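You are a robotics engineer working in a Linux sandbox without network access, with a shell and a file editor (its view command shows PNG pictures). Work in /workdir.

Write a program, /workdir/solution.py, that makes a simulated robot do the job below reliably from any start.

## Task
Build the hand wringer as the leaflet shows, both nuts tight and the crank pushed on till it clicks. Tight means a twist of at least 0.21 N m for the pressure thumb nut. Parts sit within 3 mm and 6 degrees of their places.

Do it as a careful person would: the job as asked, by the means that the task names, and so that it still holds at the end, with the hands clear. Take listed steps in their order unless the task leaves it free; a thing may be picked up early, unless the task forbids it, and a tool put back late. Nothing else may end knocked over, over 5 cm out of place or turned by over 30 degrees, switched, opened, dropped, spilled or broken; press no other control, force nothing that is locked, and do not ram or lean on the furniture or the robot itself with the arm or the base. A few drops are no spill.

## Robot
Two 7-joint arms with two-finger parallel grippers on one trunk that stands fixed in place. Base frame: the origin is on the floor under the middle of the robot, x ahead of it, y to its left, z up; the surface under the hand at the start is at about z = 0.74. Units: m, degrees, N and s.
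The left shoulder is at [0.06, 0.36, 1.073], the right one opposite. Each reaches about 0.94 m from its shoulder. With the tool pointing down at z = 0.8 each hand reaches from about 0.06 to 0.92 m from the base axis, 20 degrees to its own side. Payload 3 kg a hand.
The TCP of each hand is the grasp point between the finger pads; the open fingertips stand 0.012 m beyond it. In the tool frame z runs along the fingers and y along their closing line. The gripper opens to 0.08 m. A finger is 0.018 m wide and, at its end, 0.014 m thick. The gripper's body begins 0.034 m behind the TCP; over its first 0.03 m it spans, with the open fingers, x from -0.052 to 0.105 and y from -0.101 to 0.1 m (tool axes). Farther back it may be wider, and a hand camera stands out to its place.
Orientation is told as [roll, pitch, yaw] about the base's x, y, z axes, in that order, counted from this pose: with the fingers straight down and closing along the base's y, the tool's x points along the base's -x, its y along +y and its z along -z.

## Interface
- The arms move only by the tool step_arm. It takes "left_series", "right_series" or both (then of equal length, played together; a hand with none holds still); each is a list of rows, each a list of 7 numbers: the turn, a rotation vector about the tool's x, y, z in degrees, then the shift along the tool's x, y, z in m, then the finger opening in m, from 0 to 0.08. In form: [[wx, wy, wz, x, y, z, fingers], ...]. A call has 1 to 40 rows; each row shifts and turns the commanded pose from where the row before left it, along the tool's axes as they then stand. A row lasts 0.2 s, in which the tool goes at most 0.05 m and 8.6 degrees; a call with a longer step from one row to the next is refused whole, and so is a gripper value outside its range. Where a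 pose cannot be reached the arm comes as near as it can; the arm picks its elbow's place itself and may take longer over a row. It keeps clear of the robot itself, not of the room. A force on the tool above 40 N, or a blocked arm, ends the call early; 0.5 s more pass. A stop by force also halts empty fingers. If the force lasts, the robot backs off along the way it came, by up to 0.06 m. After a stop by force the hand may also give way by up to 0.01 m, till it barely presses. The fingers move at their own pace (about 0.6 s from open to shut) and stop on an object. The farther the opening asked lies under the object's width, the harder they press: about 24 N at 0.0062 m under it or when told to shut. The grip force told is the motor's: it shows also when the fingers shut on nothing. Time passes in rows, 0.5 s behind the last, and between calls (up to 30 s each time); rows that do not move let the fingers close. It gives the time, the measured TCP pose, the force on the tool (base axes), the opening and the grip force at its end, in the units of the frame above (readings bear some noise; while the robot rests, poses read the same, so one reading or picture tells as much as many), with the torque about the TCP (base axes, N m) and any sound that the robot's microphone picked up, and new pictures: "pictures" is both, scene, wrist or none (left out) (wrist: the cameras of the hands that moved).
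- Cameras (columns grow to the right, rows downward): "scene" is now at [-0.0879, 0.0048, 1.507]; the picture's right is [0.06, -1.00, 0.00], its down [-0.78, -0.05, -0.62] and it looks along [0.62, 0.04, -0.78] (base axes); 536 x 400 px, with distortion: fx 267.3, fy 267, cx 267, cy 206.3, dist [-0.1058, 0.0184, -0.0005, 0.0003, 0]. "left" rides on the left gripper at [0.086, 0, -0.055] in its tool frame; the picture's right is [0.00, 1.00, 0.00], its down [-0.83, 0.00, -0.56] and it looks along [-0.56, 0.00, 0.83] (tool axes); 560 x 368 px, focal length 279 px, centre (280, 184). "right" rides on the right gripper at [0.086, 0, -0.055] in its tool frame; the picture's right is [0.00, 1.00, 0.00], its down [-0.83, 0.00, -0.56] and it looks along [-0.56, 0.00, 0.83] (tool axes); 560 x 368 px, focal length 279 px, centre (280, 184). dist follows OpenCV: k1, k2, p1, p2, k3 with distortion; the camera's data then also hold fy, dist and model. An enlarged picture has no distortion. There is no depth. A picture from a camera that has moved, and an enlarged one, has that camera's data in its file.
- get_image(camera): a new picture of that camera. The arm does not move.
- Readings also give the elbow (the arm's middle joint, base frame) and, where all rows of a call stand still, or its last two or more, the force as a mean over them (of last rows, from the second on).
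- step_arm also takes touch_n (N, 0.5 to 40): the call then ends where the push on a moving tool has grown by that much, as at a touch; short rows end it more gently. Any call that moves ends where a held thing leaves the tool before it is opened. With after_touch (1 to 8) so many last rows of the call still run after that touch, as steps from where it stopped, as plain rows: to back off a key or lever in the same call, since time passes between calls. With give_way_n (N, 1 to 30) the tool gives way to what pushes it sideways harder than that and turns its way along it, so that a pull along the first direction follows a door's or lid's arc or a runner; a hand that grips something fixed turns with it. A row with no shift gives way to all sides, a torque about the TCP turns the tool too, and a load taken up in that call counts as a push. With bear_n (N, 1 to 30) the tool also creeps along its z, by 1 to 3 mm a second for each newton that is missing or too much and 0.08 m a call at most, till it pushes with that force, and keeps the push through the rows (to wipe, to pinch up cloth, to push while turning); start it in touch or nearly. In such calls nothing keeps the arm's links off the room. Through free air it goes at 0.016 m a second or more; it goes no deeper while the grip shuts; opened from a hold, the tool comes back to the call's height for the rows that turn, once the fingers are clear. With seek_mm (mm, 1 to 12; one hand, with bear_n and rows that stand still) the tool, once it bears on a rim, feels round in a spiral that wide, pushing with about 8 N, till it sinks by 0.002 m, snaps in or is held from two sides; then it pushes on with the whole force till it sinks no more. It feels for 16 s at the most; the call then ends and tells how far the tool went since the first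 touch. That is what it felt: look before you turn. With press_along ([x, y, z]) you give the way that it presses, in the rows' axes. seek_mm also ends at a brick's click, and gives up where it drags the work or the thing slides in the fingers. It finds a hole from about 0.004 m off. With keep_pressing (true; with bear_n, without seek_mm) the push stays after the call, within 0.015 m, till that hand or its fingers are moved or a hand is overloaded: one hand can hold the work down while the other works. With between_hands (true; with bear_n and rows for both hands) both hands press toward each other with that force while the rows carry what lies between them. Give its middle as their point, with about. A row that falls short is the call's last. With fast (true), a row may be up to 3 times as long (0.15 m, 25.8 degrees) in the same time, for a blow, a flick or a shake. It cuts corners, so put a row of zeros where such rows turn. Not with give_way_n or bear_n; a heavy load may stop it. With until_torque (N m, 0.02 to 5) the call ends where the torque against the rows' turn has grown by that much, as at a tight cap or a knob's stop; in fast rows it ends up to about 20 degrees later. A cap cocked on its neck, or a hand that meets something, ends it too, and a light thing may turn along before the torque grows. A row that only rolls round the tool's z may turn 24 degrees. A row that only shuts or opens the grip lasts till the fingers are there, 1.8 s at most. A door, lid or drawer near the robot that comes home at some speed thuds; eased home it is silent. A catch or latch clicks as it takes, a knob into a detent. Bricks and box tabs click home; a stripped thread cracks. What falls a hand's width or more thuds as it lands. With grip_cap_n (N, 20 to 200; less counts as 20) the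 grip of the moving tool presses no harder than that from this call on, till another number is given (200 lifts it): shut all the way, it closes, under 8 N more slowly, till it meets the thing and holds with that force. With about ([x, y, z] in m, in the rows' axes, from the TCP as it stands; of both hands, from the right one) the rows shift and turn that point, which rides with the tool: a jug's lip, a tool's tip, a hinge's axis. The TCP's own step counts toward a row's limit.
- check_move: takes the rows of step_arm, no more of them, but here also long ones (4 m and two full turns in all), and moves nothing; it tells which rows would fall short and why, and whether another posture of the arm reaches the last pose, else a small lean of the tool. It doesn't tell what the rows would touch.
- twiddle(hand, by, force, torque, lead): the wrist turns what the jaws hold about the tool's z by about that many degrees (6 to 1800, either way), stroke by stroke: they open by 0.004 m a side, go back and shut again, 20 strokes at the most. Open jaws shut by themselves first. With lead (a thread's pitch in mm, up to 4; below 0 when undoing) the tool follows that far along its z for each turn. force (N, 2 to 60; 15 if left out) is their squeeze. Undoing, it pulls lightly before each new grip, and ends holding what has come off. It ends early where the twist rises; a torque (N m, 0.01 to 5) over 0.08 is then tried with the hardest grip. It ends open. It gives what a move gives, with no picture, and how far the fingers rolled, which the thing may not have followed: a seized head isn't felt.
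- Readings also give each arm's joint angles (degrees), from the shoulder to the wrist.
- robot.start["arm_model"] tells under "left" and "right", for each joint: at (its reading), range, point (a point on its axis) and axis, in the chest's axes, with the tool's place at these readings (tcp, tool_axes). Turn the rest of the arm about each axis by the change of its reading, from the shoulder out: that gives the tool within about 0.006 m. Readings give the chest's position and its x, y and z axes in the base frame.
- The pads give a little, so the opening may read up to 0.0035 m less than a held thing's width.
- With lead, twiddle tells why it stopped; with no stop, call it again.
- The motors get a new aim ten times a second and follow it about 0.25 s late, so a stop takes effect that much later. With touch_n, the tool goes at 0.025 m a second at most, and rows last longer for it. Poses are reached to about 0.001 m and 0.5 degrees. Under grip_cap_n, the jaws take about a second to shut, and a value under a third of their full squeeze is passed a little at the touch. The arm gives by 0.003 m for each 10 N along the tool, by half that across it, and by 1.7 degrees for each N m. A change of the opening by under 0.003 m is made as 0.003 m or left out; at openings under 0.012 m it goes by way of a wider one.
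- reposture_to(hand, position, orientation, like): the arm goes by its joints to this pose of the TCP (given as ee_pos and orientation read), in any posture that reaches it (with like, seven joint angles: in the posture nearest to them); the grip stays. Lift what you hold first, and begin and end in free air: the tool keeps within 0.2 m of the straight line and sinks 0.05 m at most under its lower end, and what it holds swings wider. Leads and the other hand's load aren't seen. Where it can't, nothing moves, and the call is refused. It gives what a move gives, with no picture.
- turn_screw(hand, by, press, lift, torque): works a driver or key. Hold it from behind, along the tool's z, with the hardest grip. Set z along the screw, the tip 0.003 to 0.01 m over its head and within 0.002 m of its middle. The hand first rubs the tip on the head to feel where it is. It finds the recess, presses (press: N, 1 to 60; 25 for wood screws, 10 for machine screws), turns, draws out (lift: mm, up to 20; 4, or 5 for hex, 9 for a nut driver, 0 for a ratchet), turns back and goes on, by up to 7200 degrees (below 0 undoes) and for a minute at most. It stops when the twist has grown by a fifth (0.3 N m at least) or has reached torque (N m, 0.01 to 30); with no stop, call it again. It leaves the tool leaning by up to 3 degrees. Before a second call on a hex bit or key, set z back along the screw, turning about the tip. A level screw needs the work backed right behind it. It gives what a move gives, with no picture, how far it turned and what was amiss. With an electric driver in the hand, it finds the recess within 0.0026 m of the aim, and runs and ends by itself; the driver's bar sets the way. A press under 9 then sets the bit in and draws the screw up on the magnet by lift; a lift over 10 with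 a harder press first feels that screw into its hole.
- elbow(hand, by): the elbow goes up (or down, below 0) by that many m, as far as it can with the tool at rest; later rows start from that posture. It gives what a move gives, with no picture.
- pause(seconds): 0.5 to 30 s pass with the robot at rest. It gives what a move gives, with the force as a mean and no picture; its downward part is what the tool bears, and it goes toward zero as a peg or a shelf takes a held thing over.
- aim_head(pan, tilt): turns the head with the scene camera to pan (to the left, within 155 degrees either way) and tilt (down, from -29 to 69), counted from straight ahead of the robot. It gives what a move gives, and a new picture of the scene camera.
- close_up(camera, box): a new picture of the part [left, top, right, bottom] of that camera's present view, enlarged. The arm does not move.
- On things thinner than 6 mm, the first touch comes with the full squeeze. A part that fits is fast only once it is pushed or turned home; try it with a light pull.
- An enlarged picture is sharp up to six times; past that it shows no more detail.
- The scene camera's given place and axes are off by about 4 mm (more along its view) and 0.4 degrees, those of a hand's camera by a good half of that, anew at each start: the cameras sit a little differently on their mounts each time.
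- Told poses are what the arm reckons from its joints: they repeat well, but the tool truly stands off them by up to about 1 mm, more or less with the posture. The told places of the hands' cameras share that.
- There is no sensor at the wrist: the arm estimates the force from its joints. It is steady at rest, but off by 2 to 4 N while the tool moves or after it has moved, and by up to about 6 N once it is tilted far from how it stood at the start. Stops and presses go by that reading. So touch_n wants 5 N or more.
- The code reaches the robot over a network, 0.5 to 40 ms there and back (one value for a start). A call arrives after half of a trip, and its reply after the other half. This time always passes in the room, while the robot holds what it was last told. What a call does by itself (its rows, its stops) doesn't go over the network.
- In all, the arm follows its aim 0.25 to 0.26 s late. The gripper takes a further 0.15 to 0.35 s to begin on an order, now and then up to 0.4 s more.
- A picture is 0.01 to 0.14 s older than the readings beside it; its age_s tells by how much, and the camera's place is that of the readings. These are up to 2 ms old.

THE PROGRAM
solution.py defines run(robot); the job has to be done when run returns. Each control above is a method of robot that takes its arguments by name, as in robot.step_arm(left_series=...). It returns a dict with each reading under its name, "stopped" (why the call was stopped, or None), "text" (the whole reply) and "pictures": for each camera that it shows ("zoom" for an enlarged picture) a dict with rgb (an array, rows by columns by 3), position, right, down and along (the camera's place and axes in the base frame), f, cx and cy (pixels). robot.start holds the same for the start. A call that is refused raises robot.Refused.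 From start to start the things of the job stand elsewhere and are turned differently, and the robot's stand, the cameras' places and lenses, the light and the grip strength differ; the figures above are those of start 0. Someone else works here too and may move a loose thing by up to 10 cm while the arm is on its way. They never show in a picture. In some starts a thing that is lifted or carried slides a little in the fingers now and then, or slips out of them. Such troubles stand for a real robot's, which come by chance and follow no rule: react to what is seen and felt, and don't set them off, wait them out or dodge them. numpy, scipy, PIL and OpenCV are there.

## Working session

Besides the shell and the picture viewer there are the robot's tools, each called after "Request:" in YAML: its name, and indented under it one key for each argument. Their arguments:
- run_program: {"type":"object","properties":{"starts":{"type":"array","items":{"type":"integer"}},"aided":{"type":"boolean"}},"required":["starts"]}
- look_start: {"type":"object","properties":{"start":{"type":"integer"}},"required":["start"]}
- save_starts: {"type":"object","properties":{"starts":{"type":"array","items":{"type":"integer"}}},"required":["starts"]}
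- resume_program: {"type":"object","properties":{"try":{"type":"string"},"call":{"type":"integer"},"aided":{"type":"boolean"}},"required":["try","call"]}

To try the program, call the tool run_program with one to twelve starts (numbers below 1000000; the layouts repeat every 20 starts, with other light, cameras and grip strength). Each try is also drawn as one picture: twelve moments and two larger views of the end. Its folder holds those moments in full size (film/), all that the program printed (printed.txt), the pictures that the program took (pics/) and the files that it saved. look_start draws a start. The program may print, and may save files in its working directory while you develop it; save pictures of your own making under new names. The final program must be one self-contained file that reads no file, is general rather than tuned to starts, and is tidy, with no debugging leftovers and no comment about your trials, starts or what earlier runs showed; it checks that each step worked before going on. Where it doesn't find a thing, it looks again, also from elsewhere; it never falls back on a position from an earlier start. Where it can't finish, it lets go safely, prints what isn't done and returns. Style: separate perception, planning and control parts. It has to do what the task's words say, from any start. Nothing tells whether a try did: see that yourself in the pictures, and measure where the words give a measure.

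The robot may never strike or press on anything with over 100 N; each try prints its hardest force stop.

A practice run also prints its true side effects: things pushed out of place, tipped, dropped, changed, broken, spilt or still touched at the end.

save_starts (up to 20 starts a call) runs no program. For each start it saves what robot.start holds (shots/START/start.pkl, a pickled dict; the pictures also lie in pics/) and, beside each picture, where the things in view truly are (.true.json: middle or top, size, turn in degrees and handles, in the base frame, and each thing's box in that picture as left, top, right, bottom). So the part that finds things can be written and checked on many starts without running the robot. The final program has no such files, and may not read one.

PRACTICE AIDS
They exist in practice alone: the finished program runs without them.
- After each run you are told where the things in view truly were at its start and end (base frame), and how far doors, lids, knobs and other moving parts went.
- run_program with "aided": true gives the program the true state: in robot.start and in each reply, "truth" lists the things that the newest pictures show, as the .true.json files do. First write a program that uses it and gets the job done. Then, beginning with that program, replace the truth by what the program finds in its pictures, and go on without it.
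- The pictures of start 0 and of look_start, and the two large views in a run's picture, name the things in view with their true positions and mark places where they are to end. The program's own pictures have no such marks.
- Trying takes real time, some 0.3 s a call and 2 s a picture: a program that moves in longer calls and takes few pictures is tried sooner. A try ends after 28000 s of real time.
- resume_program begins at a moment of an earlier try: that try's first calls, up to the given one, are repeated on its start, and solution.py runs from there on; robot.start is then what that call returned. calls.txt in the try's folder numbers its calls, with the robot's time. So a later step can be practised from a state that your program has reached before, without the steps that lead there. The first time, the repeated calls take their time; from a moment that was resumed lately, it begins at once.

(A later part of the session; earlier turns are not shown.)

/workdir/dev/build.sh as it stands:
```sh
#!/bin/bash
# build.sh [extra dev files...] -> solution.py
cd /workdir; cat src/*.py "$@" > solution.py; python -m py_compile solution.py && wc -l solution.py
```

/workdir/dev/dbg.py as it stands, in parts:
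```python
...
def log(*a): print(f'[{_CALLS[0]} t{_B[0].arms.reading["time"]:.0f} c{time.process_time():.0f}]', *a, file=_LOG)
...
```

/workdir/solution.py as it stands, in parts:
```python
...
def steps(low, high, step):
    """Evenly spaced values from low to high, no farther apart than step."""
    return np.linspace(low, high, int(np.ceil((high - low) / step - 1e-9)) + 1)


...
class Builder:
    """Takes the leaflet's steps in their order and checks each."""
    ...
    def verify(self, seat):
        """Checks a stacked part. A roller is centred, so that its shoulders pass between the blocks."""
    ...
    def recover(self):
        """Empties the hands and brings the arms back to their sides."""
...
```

```bash
cd /workdir; python dev/mkresume.py 028_start86 210 && cat >> dev/resume.py <<'E'
UPTO = 3
_complete = Builder.complete
def _c(self, step):
    if not getattr(self, 'rechecked', 0):
        self.rechecked = 1
        try: self.verify(self.steps[1][0])
        except Trouble as e:
            log('TROUBLE', e); self.recover(); _complete(self, self.steps[1])
    _complete(self, step)
Builder.complete = _c
E
dev/build.sh dev/dbg.py dev/resume.py >/dev/null; python -m py_compile solution.py && echo ok
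```

```text
36699
ok
```

Request:
resume_program:
  try: "028_start86"
  call: 210

```text
start 86: the program ran to its end; ended at 463 s after 118 calls; force stops 0; side effects: none; picture: runs/029_start86/film.png
truly, at the start (base frame, m): wringer bed middle [0.675, 0.045, 0.815], turned 179.0 degrees; lower bearing block middle [0.619, 0.478, 0.764], turned -30.0 degrees; middle bearing block middle [0.598, 0.293, 0.767], turned -90.0 degrees; top bearing block middle [0.618, 0.343, 0.758], turned -123.0 degrees; rubber buffer middle [0.504, 0.076, 0.746], turned 43.0 degrees; lower bearing block middle [0.491, -0.355, 0.766], turned -51.0 degrees; middle bearing block middle [0.598, -0.253, 0.767], turned -90.0 degrees; top bearing block middle [0.598, -0.309, 0.758], turned -90.0 degrees; rubber buffer middle [0.598, -0.365, 0.755], turned -90.0 degrees; drip tray middle [0.685, -0.234, 0.756], turned -90.0 degrees; cream drive roller middle [0.765, -0.29, 0.767], turned 0.0 degrees; red top roller middle [0.764, 0.33, 0.767], turned 0.0 degrees; top bar middle [0.685, 0.33, 0.755], turned -90.0 degrees; pressure thumb nut middle [0.524, 0.363, 0.756], turned -47.0 degrees; pressure thumb nut middle [0.527, -0.184, 0.756], turned -86.0 degrees; crank middle [0.685, -0.375, 0.759], turned 67.0 degrees
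truly, at the end (base frame, m): wringer bed middle [0.675, 0.045, 0.815], turned 179.0 degrees; lower bearing block middle [0.773, 0.044, 0.779], turned 179.0 degrees; middle bearing block middle [0.598, 0.293, 0.767], turned -90.0 degrees; top bearing block middle [0.618, 0.343, 0.758], turned -123.0 degrees; rubber buffer middle [0.504, 0.076, 0.746], turned 43.0 degrees; lower bearing block middle [0.577, 0.047, 0.779], turned -1.0 degrees; middle bearing block middle [0.597, -0.253, 0.767], turned -90.0 degrees; top bearing block middle [0.597, -0.309, 0.758], turned -90.0 degrees; rubber buffer middle [0.597, -0.365, 0.755], turned -90.0 degrees; drip tray middle [0.676, 0.045, 0.767], turned -1.0 degrees; cream drive roller middle [0.667, 0.046, 0.797], turned 89.0 degrees; red top roller middle [0.764, 0.33, 0.767], turned 0.0 degrees; top bar middle [0.685, 0.33, 0.755], turned -90.0 degrees; pressure thumb nut middle [0.524, 0.363, 0.756], turned -47.0 degrees; pressure thumb nut middle [0.526, -0.184, 0.756], turned -86.0 degrees; crank middle [0.684, -0.375, 0.759], turned 66.0 degrees
The wringer is built: both nuts are tight and the crank has clicked.
cpu 19 MB 156 misses 0 troubles 1
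```

```bash
cd /workdir; cut -c1-200 runs/029_start86/log.txt | head -70
```

```text
[215 t293 c1]   k001 find_bed bedbe s=0.77 n=437 [ 0.09  0.02  0.21 -0.07  0.03 -0.03]
[215 t293 c1]   k002 SEATED dritr end 0 s=0.78 [ 1.46  0.53  1.75 -0.38 -1.52  0.35]
[221 t304 c2]   k003 find_bed bedbe s=0.69 n=533 [-0.34  1.01 -0.51 -0.1  -0.04  0.02]
[221 t304 c2]   k004 SEATED dritr end 0 s=0.86 [ 1.29  0.33  2.56  0.   -1.56  0.46]
[227 t315 c3]   k005 find_bed bedbe s=0.90 n=549 [ 0.26 -0.58 -0.38 -0.04 -0.09  0.03]
[227 t315 c3]   k006 SEATED dritr end 0 s=0.95 [ 1.64  0.92  3.29 -0.99 -1.97  0.51]
[227 t315 c3] TROUBLE the drip tray does not sit in its place
[227 t315 c3] recover None
[235 t331 c3]   k007 recognise 1 dritr -> dritr q=1.13 [672.28  44.6  770.28] d [-1.32  0.71  0.82 -0.24  0.17  0.12] LEAN
[240 t337 c12]   k008 recognise 2 dritr -> dritr q=0.89 [672.88  44.92 768.71] d [ 0.6   0.32 -1.56  0.16 -1.02 -0.13] LEAN
[241 t337 c12] WAY advance left pick [0.68 0.04 0.78] yaw -1 lean 16 open 0.076 w 0.056 cost 0.9 end [0.68 0.04 0.78] yaw -1 lean 15 open 0.076 cost 0.9
[245 t351 c12]   k009 confirm dritr s=0.98 n=168 [-0.05 -0.12  1.44 -0.38  1.26  0.14]
[246 t353 c12]   creep free [ 0.52 -0.3   0.13 -0.15 -0.26 -0.03] F [1.3 0.5 0.6] w 0.0759
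[247 t355 c12]   creep free [-0.58 -0.16  0.03  0.33  0.24 -0.07] F [0.5 0.1 1.9] w 0.0759
[248 t356 c12]   grip force 27.3 w 0.0554
[251 t358 c12]   k010 measure_hold dritr s=0.97 n=98 [ 0.21  0.04 -0.16 -0.   -0.94 -0.09]
[251 t358 c12]     held [ 0.3   0.04  0.12 -0.   -0.19 -0.09]
[254 t361 c12]   k011 measure_hold dritr s=0.79 n=98 [-0.18 -0.17  0.34 -0.01 -0.81 -0.03]
[254 t361 c12]     held [ 0.44 -0.12  0.36 -0.01 -0.24 -0.11]
[254 t361 c12]   k012 find_bed bedbe s=0.81 n=153 [-0.43  0.52  0.42 -0.01 -0.03 -0.14]
[257 t364 c12]   k013 measure_hold dritr s=0.98 n=98 [-0.24  0.19 -0.47 -0.04 -0.66  0.02]
[257 t364 c12]     held [ 0.3   0.07  0.13 -0.05 -0.18 -0.09]
[257 t364 c13]   k014 find_bed bedbe s=0.98 n=174 [ 0.   -0.01 -0.63  0.   -0.03  0.11]
[259 t368 c13]   creep free [ 0.    0.1  -0.21  0.36  0.    0.03] F [ 0.3 -1.3  1.2] w 0.0554
[259 t368 c13]   feed dritr 0.0 to 2.5 at 2.3 off [-0.   -0.1  -0.   -0.36 -0.01  0.02]
[260 t369 c13]   creep free [ 0.4  -0.3   2.59 -0.09  0.1  -0.07] F [-0.8 -0.5  5.8] w 0.0554
[260 t369 c13]   feed dritr 0.0 to -1.5 at 1.1 off [-0.41  0.19 -0.02 -0.26 -0.11 -0.05]
[267 t378 c13]   k015 find_bed bedbe s=0.67 n=445 [-0.55 -0.24  1.33 -0.05  0.08  0.42]
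[267 t378 c13]   k016 SEATED dritr end 0 s=0.75 [-1.54 -1.6  -1.47 -1.5   0.27 -0.3 ]
[272 t387 c14]   k017 recognise 1 crero -> crero q=1.10 [ 765.05 -281.95  767.55] d [-1.91  0.09  0.55  0.21  0.   -0.48] flat
[273 t387 c14] WAY advance right pick [ 0.77 -0.27  0.77] yaw 90 lean 15 open 0.056 w 0.036 cost 0.9 end [0.68 0.04 0.8 ] yaw 1 lean 21 open 0.056 cost 1.8
[276 t390 c14]   k018 confirm crero s=0.81 n=298 [-0.49 -0.46  0.04  0.21 -0.    0.08]
[277 t393 c14]   creep free [ 0.84 -0.38 -0.35 -0.02 -0.29 -0.02] F [-0.8 -0.7  1.5] w 0.056
[278 t394 c14]   creep free [-0.86 -0.08  0.25 -0.02  0.19  0.05] F [-0.8 -1.   0.6] w 0.056
[279 t396 c14]   grip force 27.0 w 0.0356
[282 t397 c15]   k019 measure_hold crero s=0.68 n=153 [ 0.26  0.05  0.19  0.   -0.09 -0.01]
[282 t397 c15]     held [ 0.29  0.05  0.14  0.   -0.01 -0.01]
[286 t403 c15]   k020 measure_hold crero s=0.58 n=151 [-0.05 -0.08  0.39 -0.06  0.23  0.21]
[286 t403 c15]   k021 measure_hold crero s=0.58 n=150 [-0.05 -0.06  0.58 -0.05  0.47  0.19]
[286 t403 c15]   k022 measure_hold crero s=0.58 n=151 [-0.   -0.03 -0.17 -0.01 -0.22  0.05]
[286 t403 c15]     held [ 0.34 -0.03  0.21 -0.05  0.03  0.2 ]
[286 t403 c15]   k023 find_bed bedbe s=0.94 n=274 [ 1.84 -0.55 -0.37 -0.12 -0.01 -0.43]
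[289 t407 c16]   k024 measure_hold crero s=0.64 n=150 [-0.12  0.04  0.62 -0.    0.39  0.01]
[289 t407 c16]     held [ 0.37  0.02  0.29 -0.06  0.07  0.21]
[289 t407 c16]   k025 find_bed bedbe s=0.96 n=118 [ 0.01  0.16 -0.94 -0.01 -0.05  0.  ]
[291 t411 c16]   creep free [ 0.88  0.2   1.18 -0.25 -0.43 -0.25] F [ 1.5 -0.4  4.7] w 0.0356
[291 t411 c16]   feed crero 0.0 to 2.5 at 3.6 off [-0.88 -0.21  0.07  0.24  0.43 -0.25]
[292 t412 c16]   creep TOUCH [ 0.2   0.    5.21 -0.01  0.2  -0.  ] F [ 1.7 -0.7  1.2] w 0.0353
[293 t414 c16]   creep free [-0.    0.    5.04  0.1  -0.09 -0.02] F [ 0.4 -2.3 10.4] w 0.0353
[293 t414 c16]   feed crero 3.5 to -1.5 at 3.5 off [-1.08 -0.21  0.05  0.15  0.33 -0.27]
[294 t415 c16]   wrist right 21 [-8. 25.  9.] [40.7, 61.7, -19.9, 63.9, 40.9, 68.0, 9.2]
[300 t422 c16]   k026 find_bed bedbe s=0.82 n=789 [-0.38  0.45  0.01  0.15 -0.05 -0.05]
[300 t422 c17]   k027 SEATED crero end 0 s=0.79 [-2.13  0.41  2.74 -0.    1.16 -0.08]
[305 t431 c17]   k028 find_bed bedbe s=0.75 n=817 [-0.26  0.06 -0.11 -0.15 -0.09  0.08]
[305 t431 c17]   k029 SEATED crero end 0 s=0.73 [-2.12 -0.46  2.87  0.    1.49  0.06]
[309 t436 c18]   k030 find_bed bedbe s=0.84 n=961 [-1.22  0.08  0.26  0.04  0.01 -0.02]
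[309 t436 c18]   k031 SEATED crero end 0 s=0.85 [-0.4  -0.06  6.24 -0.    1.29 -0.26]
[309 t436 c18] SLIDE crero 1.3
[310 t436 c18] WAY slide left pick [0.69 0.04 0.8 ] yaw -1 lean 14 open 0.056 w 0.036 cost 1.0 end [0.69 0.04 0.8 ] yaw -1 lean 14 open 0.056 cost 1.0
[314 t440 c18]   k032 confirm crero s=0.77 n=301 [-0.98  0.99  0.3  -0.   -0.16 -0.05]
[315 t442 c18]   creep free [ 0.31 -0.15 -0.84 -0.1  -0.03  0.04] F [ 0.6 -1.9  2. ] w 0.056
[316 t444 c18]   creep free [-0.69  0.05 -0.24  0.39  0.06  0.03] F [ 0.7 -1.3  1.5] w 0.056
[317 t446 c18]   grip force 27.4 w 0.0356
[325 t455 c19]   k033 find_bed bedbe s=0.76 n=818 [ 0.65  0.05 -0.12 -0.1   0.04 -0.01]
[325 t455 c19]   k034 SEATED crero end 0 s=0.72 [-0.82  0.06  0.09  0.   -0.16 -0.27]
[325 t455 c19] recover None
[328 t463 c19] END
```

```bash
cd /workdir; dev/build.sh; cat src/00_geometry.py | head -40; cat src/50_control.py
```

```text
2567 solution.py
"""Builds the hand wringer of the leaflet with a two-armed robot.

Sections: geometry, models, perception, planning, control, the job.
A pose is a 4x4 matrix in the base frame; lengths are in m unless a table says mm.
"""
import contextlib
import heapq
import itertools
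from dataclasses import dataclass, field, replace
from functools import cached_property

import cv2
import numpy as np
from scipy.optimize import least_squares
from scipy.spatial import cKDTree
from scipy.spatial.transform import Rotation

cv2.setNumThreads(1)

# ---------------------------------------------------------------- geometry

MM = 1e-3
X, Y, Z = np.eye(3)


def shift(vector):
    pose = np.eye(4)
    pose[:3, 3] = vector
    return pose


def turn(axis, degrees):
    pose = np.eye(4)
    pose[:3, :3] = cv2.Rodrigues(np.radians(degrees) * np.asarray(axis, float))[0]
    return pose


def at_mm(x=0.0, y=0.0, z=0.0):
    return shift(np.array([x, y, z]) * MM)

# ---------------------------------------------------------------- control: arms and moves

class Trouble(Exception):
    """A step did not work; the message says which."""


class Impasse(Trouble):
    """A trouble that another attempt would not mend."""


class Arms:
    """The two arms with their grippers and cameras."""

    def __init__(self, robot):
        self.robot, self.reading, self.sounds = robot, robot.start, ""
        self.opening = dict.fromkeys(HANDS, WIDE_OPEN)
        self.mount, self.tint = {}, {}
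        for hand in HANDS:
            picture = robot.start["pictures"][hand]
            camera, axes = shift(picture["position"]), np.c_[picture["right"], picture["down"], picture["along"]]
            camera[:3, :3] = Rotation.from_matrix(axes).as_matrix()
            self.mount[hand] = inverse(self.pose(hand)) @ camera
            self.tint[hand] = wood_tint(picture["rgb"].astype(np.float32))

    def pose(self, hand):
        pose = shift(self.reading[hand + "_ee_pos"])
        pose[:3, :3] = Rotation.from_euler("xyz", self.reading[hand + "_orientation"], degrees=True).as_matrix()
        return pose @ DOWN

    def width(self, hand):
        return self.reading[hand + "_width"]

    def force(self, hand):
        return np.array(self.reading[hand + "_wrist_force"])

    def ask(self, control, **arguments):
        try:
            return getattr(self.robot, control)(**arguments)
        except self.robot.Refused as refusal:
            raise Trouble(f"{control} was refused: {refusal}") from None

    def move(self, control, **arguments):
        """Calls a control that moves and keeps its readings; returns why it stopped early, or None."""
        self.reading = self.ask(control, **arguments)
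        self.sounds += "".join(line for line in self.reading["text"].splitlines() if "heard" in line)
        return self.reading["stopped"]

    def heard_click(self):
        return "snap" in self.sounds or "click" in self.sounds

    def rows(self, hand, poses):
        moves = [inverse(before) @ after for before, after in zip([self.pose(hand), *poses], poses)]
        return [[*np.degrees(difference(move, np.eye(4))[3:]).tolist(), *move[:3, 3].tolist(), self.opening[hand]]
                for move in moves]

    def follow(self, paths, **options):
        """Plays a path of poses for each hand named; returns why it stopped early, or None."""
        length = max(map(len, paths.values()))
        series = {hand: self.rows(hand, path + path[-1:] * (length - len(path))) for hand, path in paths.items()}
        for first in range(0, length, 40):
            batch = {hand + "_series": rows[first:first + 40] for hand, rows in series.items()}
            if self.move("step_arm", **batch, **options):
                return self.reading["stopped"]
        return None

    def can_follow(self, hand, poses):
        try:
            reply = self.ask("check_move", **{hand + "_series": self.rows(hand, thinned(np.array(poses), 40))})
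        except Trouble:
            return False
        return "fall short" not in reply["text"]

    def reposture(self, hand, tool):
        """Goes to the pose by the joints, in a posture like the one at the start."""
        orientation = Rotation.from_matrix((tool @ DOWN)[:3, :3]).as_euler("xyz", degrees=True)
        self.move("reposture_to", hand=hand, position=tool[:3, 3].tolist(), orientation=orientation.tolist(),
                  like=list(self.robot.start[hand + "_joint angles"]))

    def grip(self, hand, opening):
        self.opening[hand] = opening
        self.follow({hand: [self.pose(hand)] * 2})

    def roll(self, hand, degrees):
        """Turns the tool about its own axis."""
        shares = steps(0, 1, 20 / (abs(degrees) + 1))[1:]
        self.follow({hand: [self.pose(hand) @ turn(Z, degrees * share) for share in shares]})

    def screw(self, hand, degrees, squeeze, torque):
        """Turns the nut between the jaws and unwinds the open hand; returns whether the torque was reached."""
        model, before = self.robot.start["arm_model"][hand], self.reading[hand + "_joint angles"][-1]
        lead = float(np.copysign(THREAD_PITCH, degrees))
        stop = self.move("twiddle", hand=hand, by=degrees, force=squeeze, torque=torque, lead=lead)
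        self.grip(hand, NUT_OPENING)
        sense = np.sign(np.dot(model["axis"][-1], model["tool_axes"][2]))
        self.roll(hand, sense * (before - self.reading[hand + "_joint angles"][-1]))
        return "torque" in (stop or "")

    def wring(self, hand):
        """One stroke with the hardest grip; returns how far the jaws were heaved by the nut's corners slipping past."""
        self.roll(hand, -30)
        self.grip(hand, 0.0)
        widths = [self.width(hand)]
        for _ in range(9):
            self.roll(hand, 7)
            widths.append(self.width(hand))
        self.grip(hand, NUT_OPENING)
        self.roll(hand, -33)
        return np.ptp(widths)

    def as_view(self, hand, picture):
        tool, lens = self.pose(hand), (picture["f"], picture["cx"], picture["cy"])
        blinds = [solid.placed(tool) for solid in fingers(self.width(hand))]
        return View(picture["rgb"], lens, tool @ self.mount[hand], blinds, self.tint[hand])

    def picture(self, hand):
        self.follow({hand: [self.pose(hand)]}, pictures="wrist")
        return self.reading["pictures"][hand]

    def view(self, hand):
        return self.as_view(hand, self.picture(hand))

    def enlarged(self, hand, window):
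        return self.ask("close_up", camera=hand, box=window)["pictures"]["zoom"]

    def close_view(self, hand, wide, points, margin):
        """An enlarged picture of where the points show in the wide view."""
        pixels = np.clip(wide.project(points), 0, wide.extent)
        span = np.ptp(pixels, axis=0) + 2 * margin * wide.pixels_per_metre(points.mean(0))
        size = wide.extent * np.clip(np.max(span / wide.extent), 0.25, 1)
        corner = np.clip((pixels.min(0) + pixels.max(0) - size) / 2, 0, wide.extent - size)
        window = np.round(np.r_[corner, corner + size]).astype(int).tolist()
        return self.as_view(hand, self.enlarged(hand, window))

    def mosaic(self, hand):
        """The whole view at twice the detail, pieced together from four enlarged pictures."""
        plain = self.picture(hand)
        height, width = (size // 2 for size in plain["rgb"].shape[:2])

        def tile(left, top):
            rgb = self.enlarged(hand, [left, top, left + width, top + height])["rgb"]
            rgb = cv2.resize(rgb, (2 * width, 2 * height))
            return rgb * (plain["rgb"][top:top + height, left:left + width].mean((0, 1)) / rgb.mean((0, 1)))

        rgb = np.vstack([np.hstack([tile(left, top) for left in (0, width)]) for top in (0, height)]).astype(np.float32)
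        self.tint[hand] = wood_tint(rgb)
        return self.as_view(hand, {**plain, "rgb": rgb, **{key: 2 * plain[key] for key in ("f", "cx", "cy")}})


@dataclass(eq=False)
class Hold:
    """A thing in a hand. The tool's pose in the thing's frame was gripped at first and is grasp now."""
    hand: str
    thing: Thing
    gripped: np.ndarray
    grasp: np.ndarray
    width: float
    origin: np.ndarray

    def stance(self, tool):
        return Stance(self.hand, Grasp(self.grasp, self.width), tool, 0, 0)

    def load(self):
        return apply(inverse(self.grasp), self.thing.shape.points)

    def has_slid(self):
        return distance(self.grasp, self.gripped) > 9 * MM or angle(self.grasp, self.gripped) > 14


class Mover:
    """Moves the hands about the scene and keeps track of what they hold."""

    def __init__(self, arms, reach, scene):
        self.arms, self.reach, self.scene, self.hold = arms, reach, scene, None

    def obstacles(self):
        return obstacles_in(self.scene, self.hold and self.hold.thing)

    def path(self, hand, corners, pace=1.0):
        ends = zip([self.arms.pose(hand), *corners], corners)
        return [pose for start, goal in ends for pose in self.reach[hand].line(start, goal, pace)]

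    def can_visit(self, hand, goals):
        """Whether the arm can go to these poses in turn, each time over the things between them."""
        obstacles, legs = self.obstacles(), zip([self.arms.pose(hand), *goals], goals)
        corners = [corner for start, goal in legs for corner in obstacles.detour(start, goal)]
        self.park(other_hand(hand))
        return self.arms.can_follow(hand, self.path(hand, corners, 3))

    def play(self, paths, **options):
        """Follows the paths and watches that the held thing stays in the fingers."""
        stop, hold = self.arms.follow(paths, **options), self.hold
        if hold:
            hold.thing.pose = self.arms.pose(hold.hand) @ inverse(hold.grasp)
            shut = self.arms.width(hold.hand) < max(hold.width - 5 * MM, 0.4 * hold.width)
            if shut or "left the tool" in (stop or ""):
                self.let_go(hold.width + 6 * MM)
                self.scene.lose(hold.thing)
                raise Trouble(f"the {hold.thing.shape.name} left the fingers")
        return stop

    def glide(self, hand, *corners, pace=1.0):
        """Straight moves through free air."""
        stop = self.play({hand: self.path(hand, corners, pace)})
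        if stop:
            raise Trouble(f"the {hand} arm was stopped: {stop}")

    def travel(self, hand, goal):
        """Goes up, over everything and down to the goal, with the other hand out of the way."""
        self.park(other_hand(hand))
        self.go(hand, goal)

    def go(self, hand, goal):
        load = self.hold.load() if self.hold and self.hold.hand == hand else None
        *corners, _ = self.obstacles().detour(self.arms.pose(hand), goal, load)
        if corners and np.linalg.norm((corners[-1] - goal)[:2, 3]) < MM:
            self.glide(hand, *corners)
            self.make_sure(hand, corners[-1])
            corners = []
        self.glide(hand, *corners, goal)
        self.make_sure(hand, goal)

    def make_sure(self, hand, goal):
        def arrived():
            return distance(self.arms.pose(hand), goal) < 6 * MM and angle(self.arms.pose(hand), goal) < 3

        if not arrived() and distance(self.arms.pose(hand), goal) < 0.03:
            self.glide(hand, goal, pace=0.5)
        if not arrived():
            raise Trouble(f"the {hand} arm fell short")

    def park(self, hand):
        if distance(self.arms.pose(hand), PARKED[hand]) > 0.03:
            try:
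                self.go(hand, PARKED[hand])
            except Trouble:
                if self.arms.pose(hand)[2, 3] < TABLE_Z + 0.2:
                    self.rise(hand, TABLE_Z + 0.22 - self.arms.pose(hand)[2, 3])
                self.arms.reposture(hand, PARKED[hand])

    def go_both(self, goals):
        obstacles = self.obstacles()
        stop = self.play({hand: self.path(hand, obstacles.detour(self.arms.pose(hand), goal))
                          for hand, goal in goals.items()})
        if stop:
            raise Trouble(f"the arms were stopped: {stop}")

    def creep(self, hand, goal, stride, touch=10, start=None):
        """Goes slowly along the line from start to the goal; returns whether something was touched on the way."""
        start = self.arms.pose(hand) if start is None else start
        way = difference(goal, start)
        count = int(max(distance(goal, start) / stride, angle(goal, start) / 2)) + 1
        return bool(self.play({hand: [nudged(start, way * (k + 1) / count) for k in range(count)]}, touch_n=touch))

    def push_till_click(self, hand, way, most):
        """Pushes along the way with at most that force, then eases off; returns whether a click was heard."""
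        def advance(length):
            self.play({hand: [shift(length * way) @ self.arms.pose(hand)]})
            return (resting - self.arms.force(hand)) @ way

        resting, force = self.arms.force(hand), 0.0
        for _ in range(20):
            if force < most and not self.arms.heard_click():
                force = advance(1.5 * MM)
        advance(-max(0.0, force) * 0.3 * MM)
        return self.arms.heard_click()

    def take(self, stance, thing):
        """Lowers the open hand round the thing and grips it."""
        hand, tool = stance.hand, stance.tool
        touched = self.creep(hand, backed_off(tool, 0.015), 5 * MM, start=backed_off(tool, 0.05))
        touched = touched or self.creep(hand, tool, 3 * MM, start=backed_off(tool, 0.015))
        if touched and distance(self.arms.pose(hand), tool) > 3 * MM:
            self.scene.bumps.append(tool)
            raise Trouble(f"the fingers met something on the way to the {thing.shape.name}")
        self.arms.grip(hand, 0.0)
        if abs(self.arms.width(hand) - stance.grasp.width + MM) > 3 * MM:
            self.arms.grip(hand, stance.opening)
            self.scene.mistakes.append(replace(thing))
            raise Trouble(f"the fingers did not close on the {thing.shape.name}")
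        miss = difference(inverse(tool) @ self.arms.pose(hand), np.eye(4))
        gripped = stance.grasp.pose @ nudged(np.eye(4), miss * [1, 0, 1, 0, 1, 0])
        self.hold = Hold(hand, thing, gripped, gripped, self.arms.width(hand), thing.pose)

    def shove(self, hand, start, end, thing):
        """Lowers the shut fingers behind the thing and pushes it along the table."""
        self.arms.opening[hand] = 0.0
        self.travel(hand, raised(start, 0.04))
        if self.creep(hand, start, 4 * MM) or self.creep(hand, end, 4 * MM, 12):
            self.scene.bumps.append(start)
        way, length = unit((end - start)[:3, 3]), np.linalg.norm((self.arms.pose(hand) - start)[:2, 3])
        thing.pose = shift(max(0.0, length - RUN_UP) * way) @ thing.pose
        self.glide(hand, shift(-min(length, RUN_UP) * way) @ self.arms.pose(hand), pace=0.3)
        self.rise(hand, 0.05)

    def let_go(self, opening):
        hold, self.hold = self.hold, None
        self.arms.grip(hold.hand, opening)

    def rise(self, hand, length):
        self.glide(hand, backed_off(self.arms.pose(hand), length), pace=0.6)

    def lay_down(self, pose, opening):
        """Sets the held thing down by touch and lets go of it."""
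        hand, tool = self.hold.hand, pose @ self.hold.grasp
        self.travel(hand, raised(tool, 0.04))
        self.creep(hand, raised(tool, 8 * MM), 5 * MM, 8)
        if self.arms.pose(hand)[2, 3] < tool[2, 3] + 10 * MM:
            self.creep(hand, raised(tool, -1.5 * MM), 2 * MM, 7)
        if self.arms.pose(hand)[2, 3] > tool[2, 3] + 7 * MM:
            self.scene.ground.block(pose[:2, 3])
            raise Trouble(f"something lies where the {self.hold.thing.shape.name} was to be put down")
        self.let_go(opening)
        self.rise(hand, 0.04)
```

```bash
cd /workdir; grep -n "#" solution.py | cut -c1-170; grep -n "open(\|pickle\|truth\|print(" solution.py; python -m pyflakes solution.py 2>&1 | head; wc solution.py
```

```text
20:# ---------------------------------------------------------------- geometry
182:# ---------------------------------------------------------------- models (tables in mm)
194:# Colours are (log r/g, log g/b, log brightness) relative to the wood: mean, then spread.
409:# The hand in its tool frame.
501:# ---------------------------------------------------------------- perception: pictures and model fits
815:# ---------------------------------------------------------------- perception: finding things
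1083:        self.candidates = []  # all sightings of the last survey
1084:        self.mistakes = []  # sightings that a closer look did not bear out
1085:        self.lost = []  # things that have to be looked for, as they were last seen
1086:        self.bumps = []  # tool poses that the hand was stopped on its way to
1169:# ---------------------------------------------------------------- planning
1350:        grasp.makeshift = grasp.width > 0.05  # squeezed lengthwise, its holes no longer match the rods
1368:# The shut fingers with the edge of their tips on the back of the crank's hub.
1657:# ---------------------------------------------------------------- control: arms and moves
1972:# ---------------------------------------------------------------- control: taking the cameras about
1974:# Rounds of survey stations: the cameras' x, the left one's y, the right one's y, their height and slant.
2190:# ---------------------------------------------------------------- the job
2193:FAILURES = Trouble, ValueError, IndexError, cv2.error  # the last three come from pictures with nothing to fit
2197:# Offsets (mm) for the tries at a seat: in the plane of the fingers, and along their closing line.
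2303:        self.fast = set()  # the seats of the nuts that are tight and of the crank once it has clicked
1534:    def to_open(self, thing, picks, ground, obstacles):
1562:        yield from self.to_open(thing, picks, ground, obstacles)
2406:        self.relay(thing, self.planner.to_open(thing, picks, self.scene.ground, obstacles))
2533:        ways = self.planner.to_open(replace(hold.thing, pose=hold.origin), [pick], self.scene.ground, obstacles)
2560:        print("The wringer is built: both nuts are tight and the crank has clicked.")
2563:        print(f"Stopped: {trouble}. Not done: {undone}.")
2567:        print(f"The hands could not be drawn clear: {trouble}.")
python3.13: No module named pyflakes
  2567  15484 130063 solution.py
```

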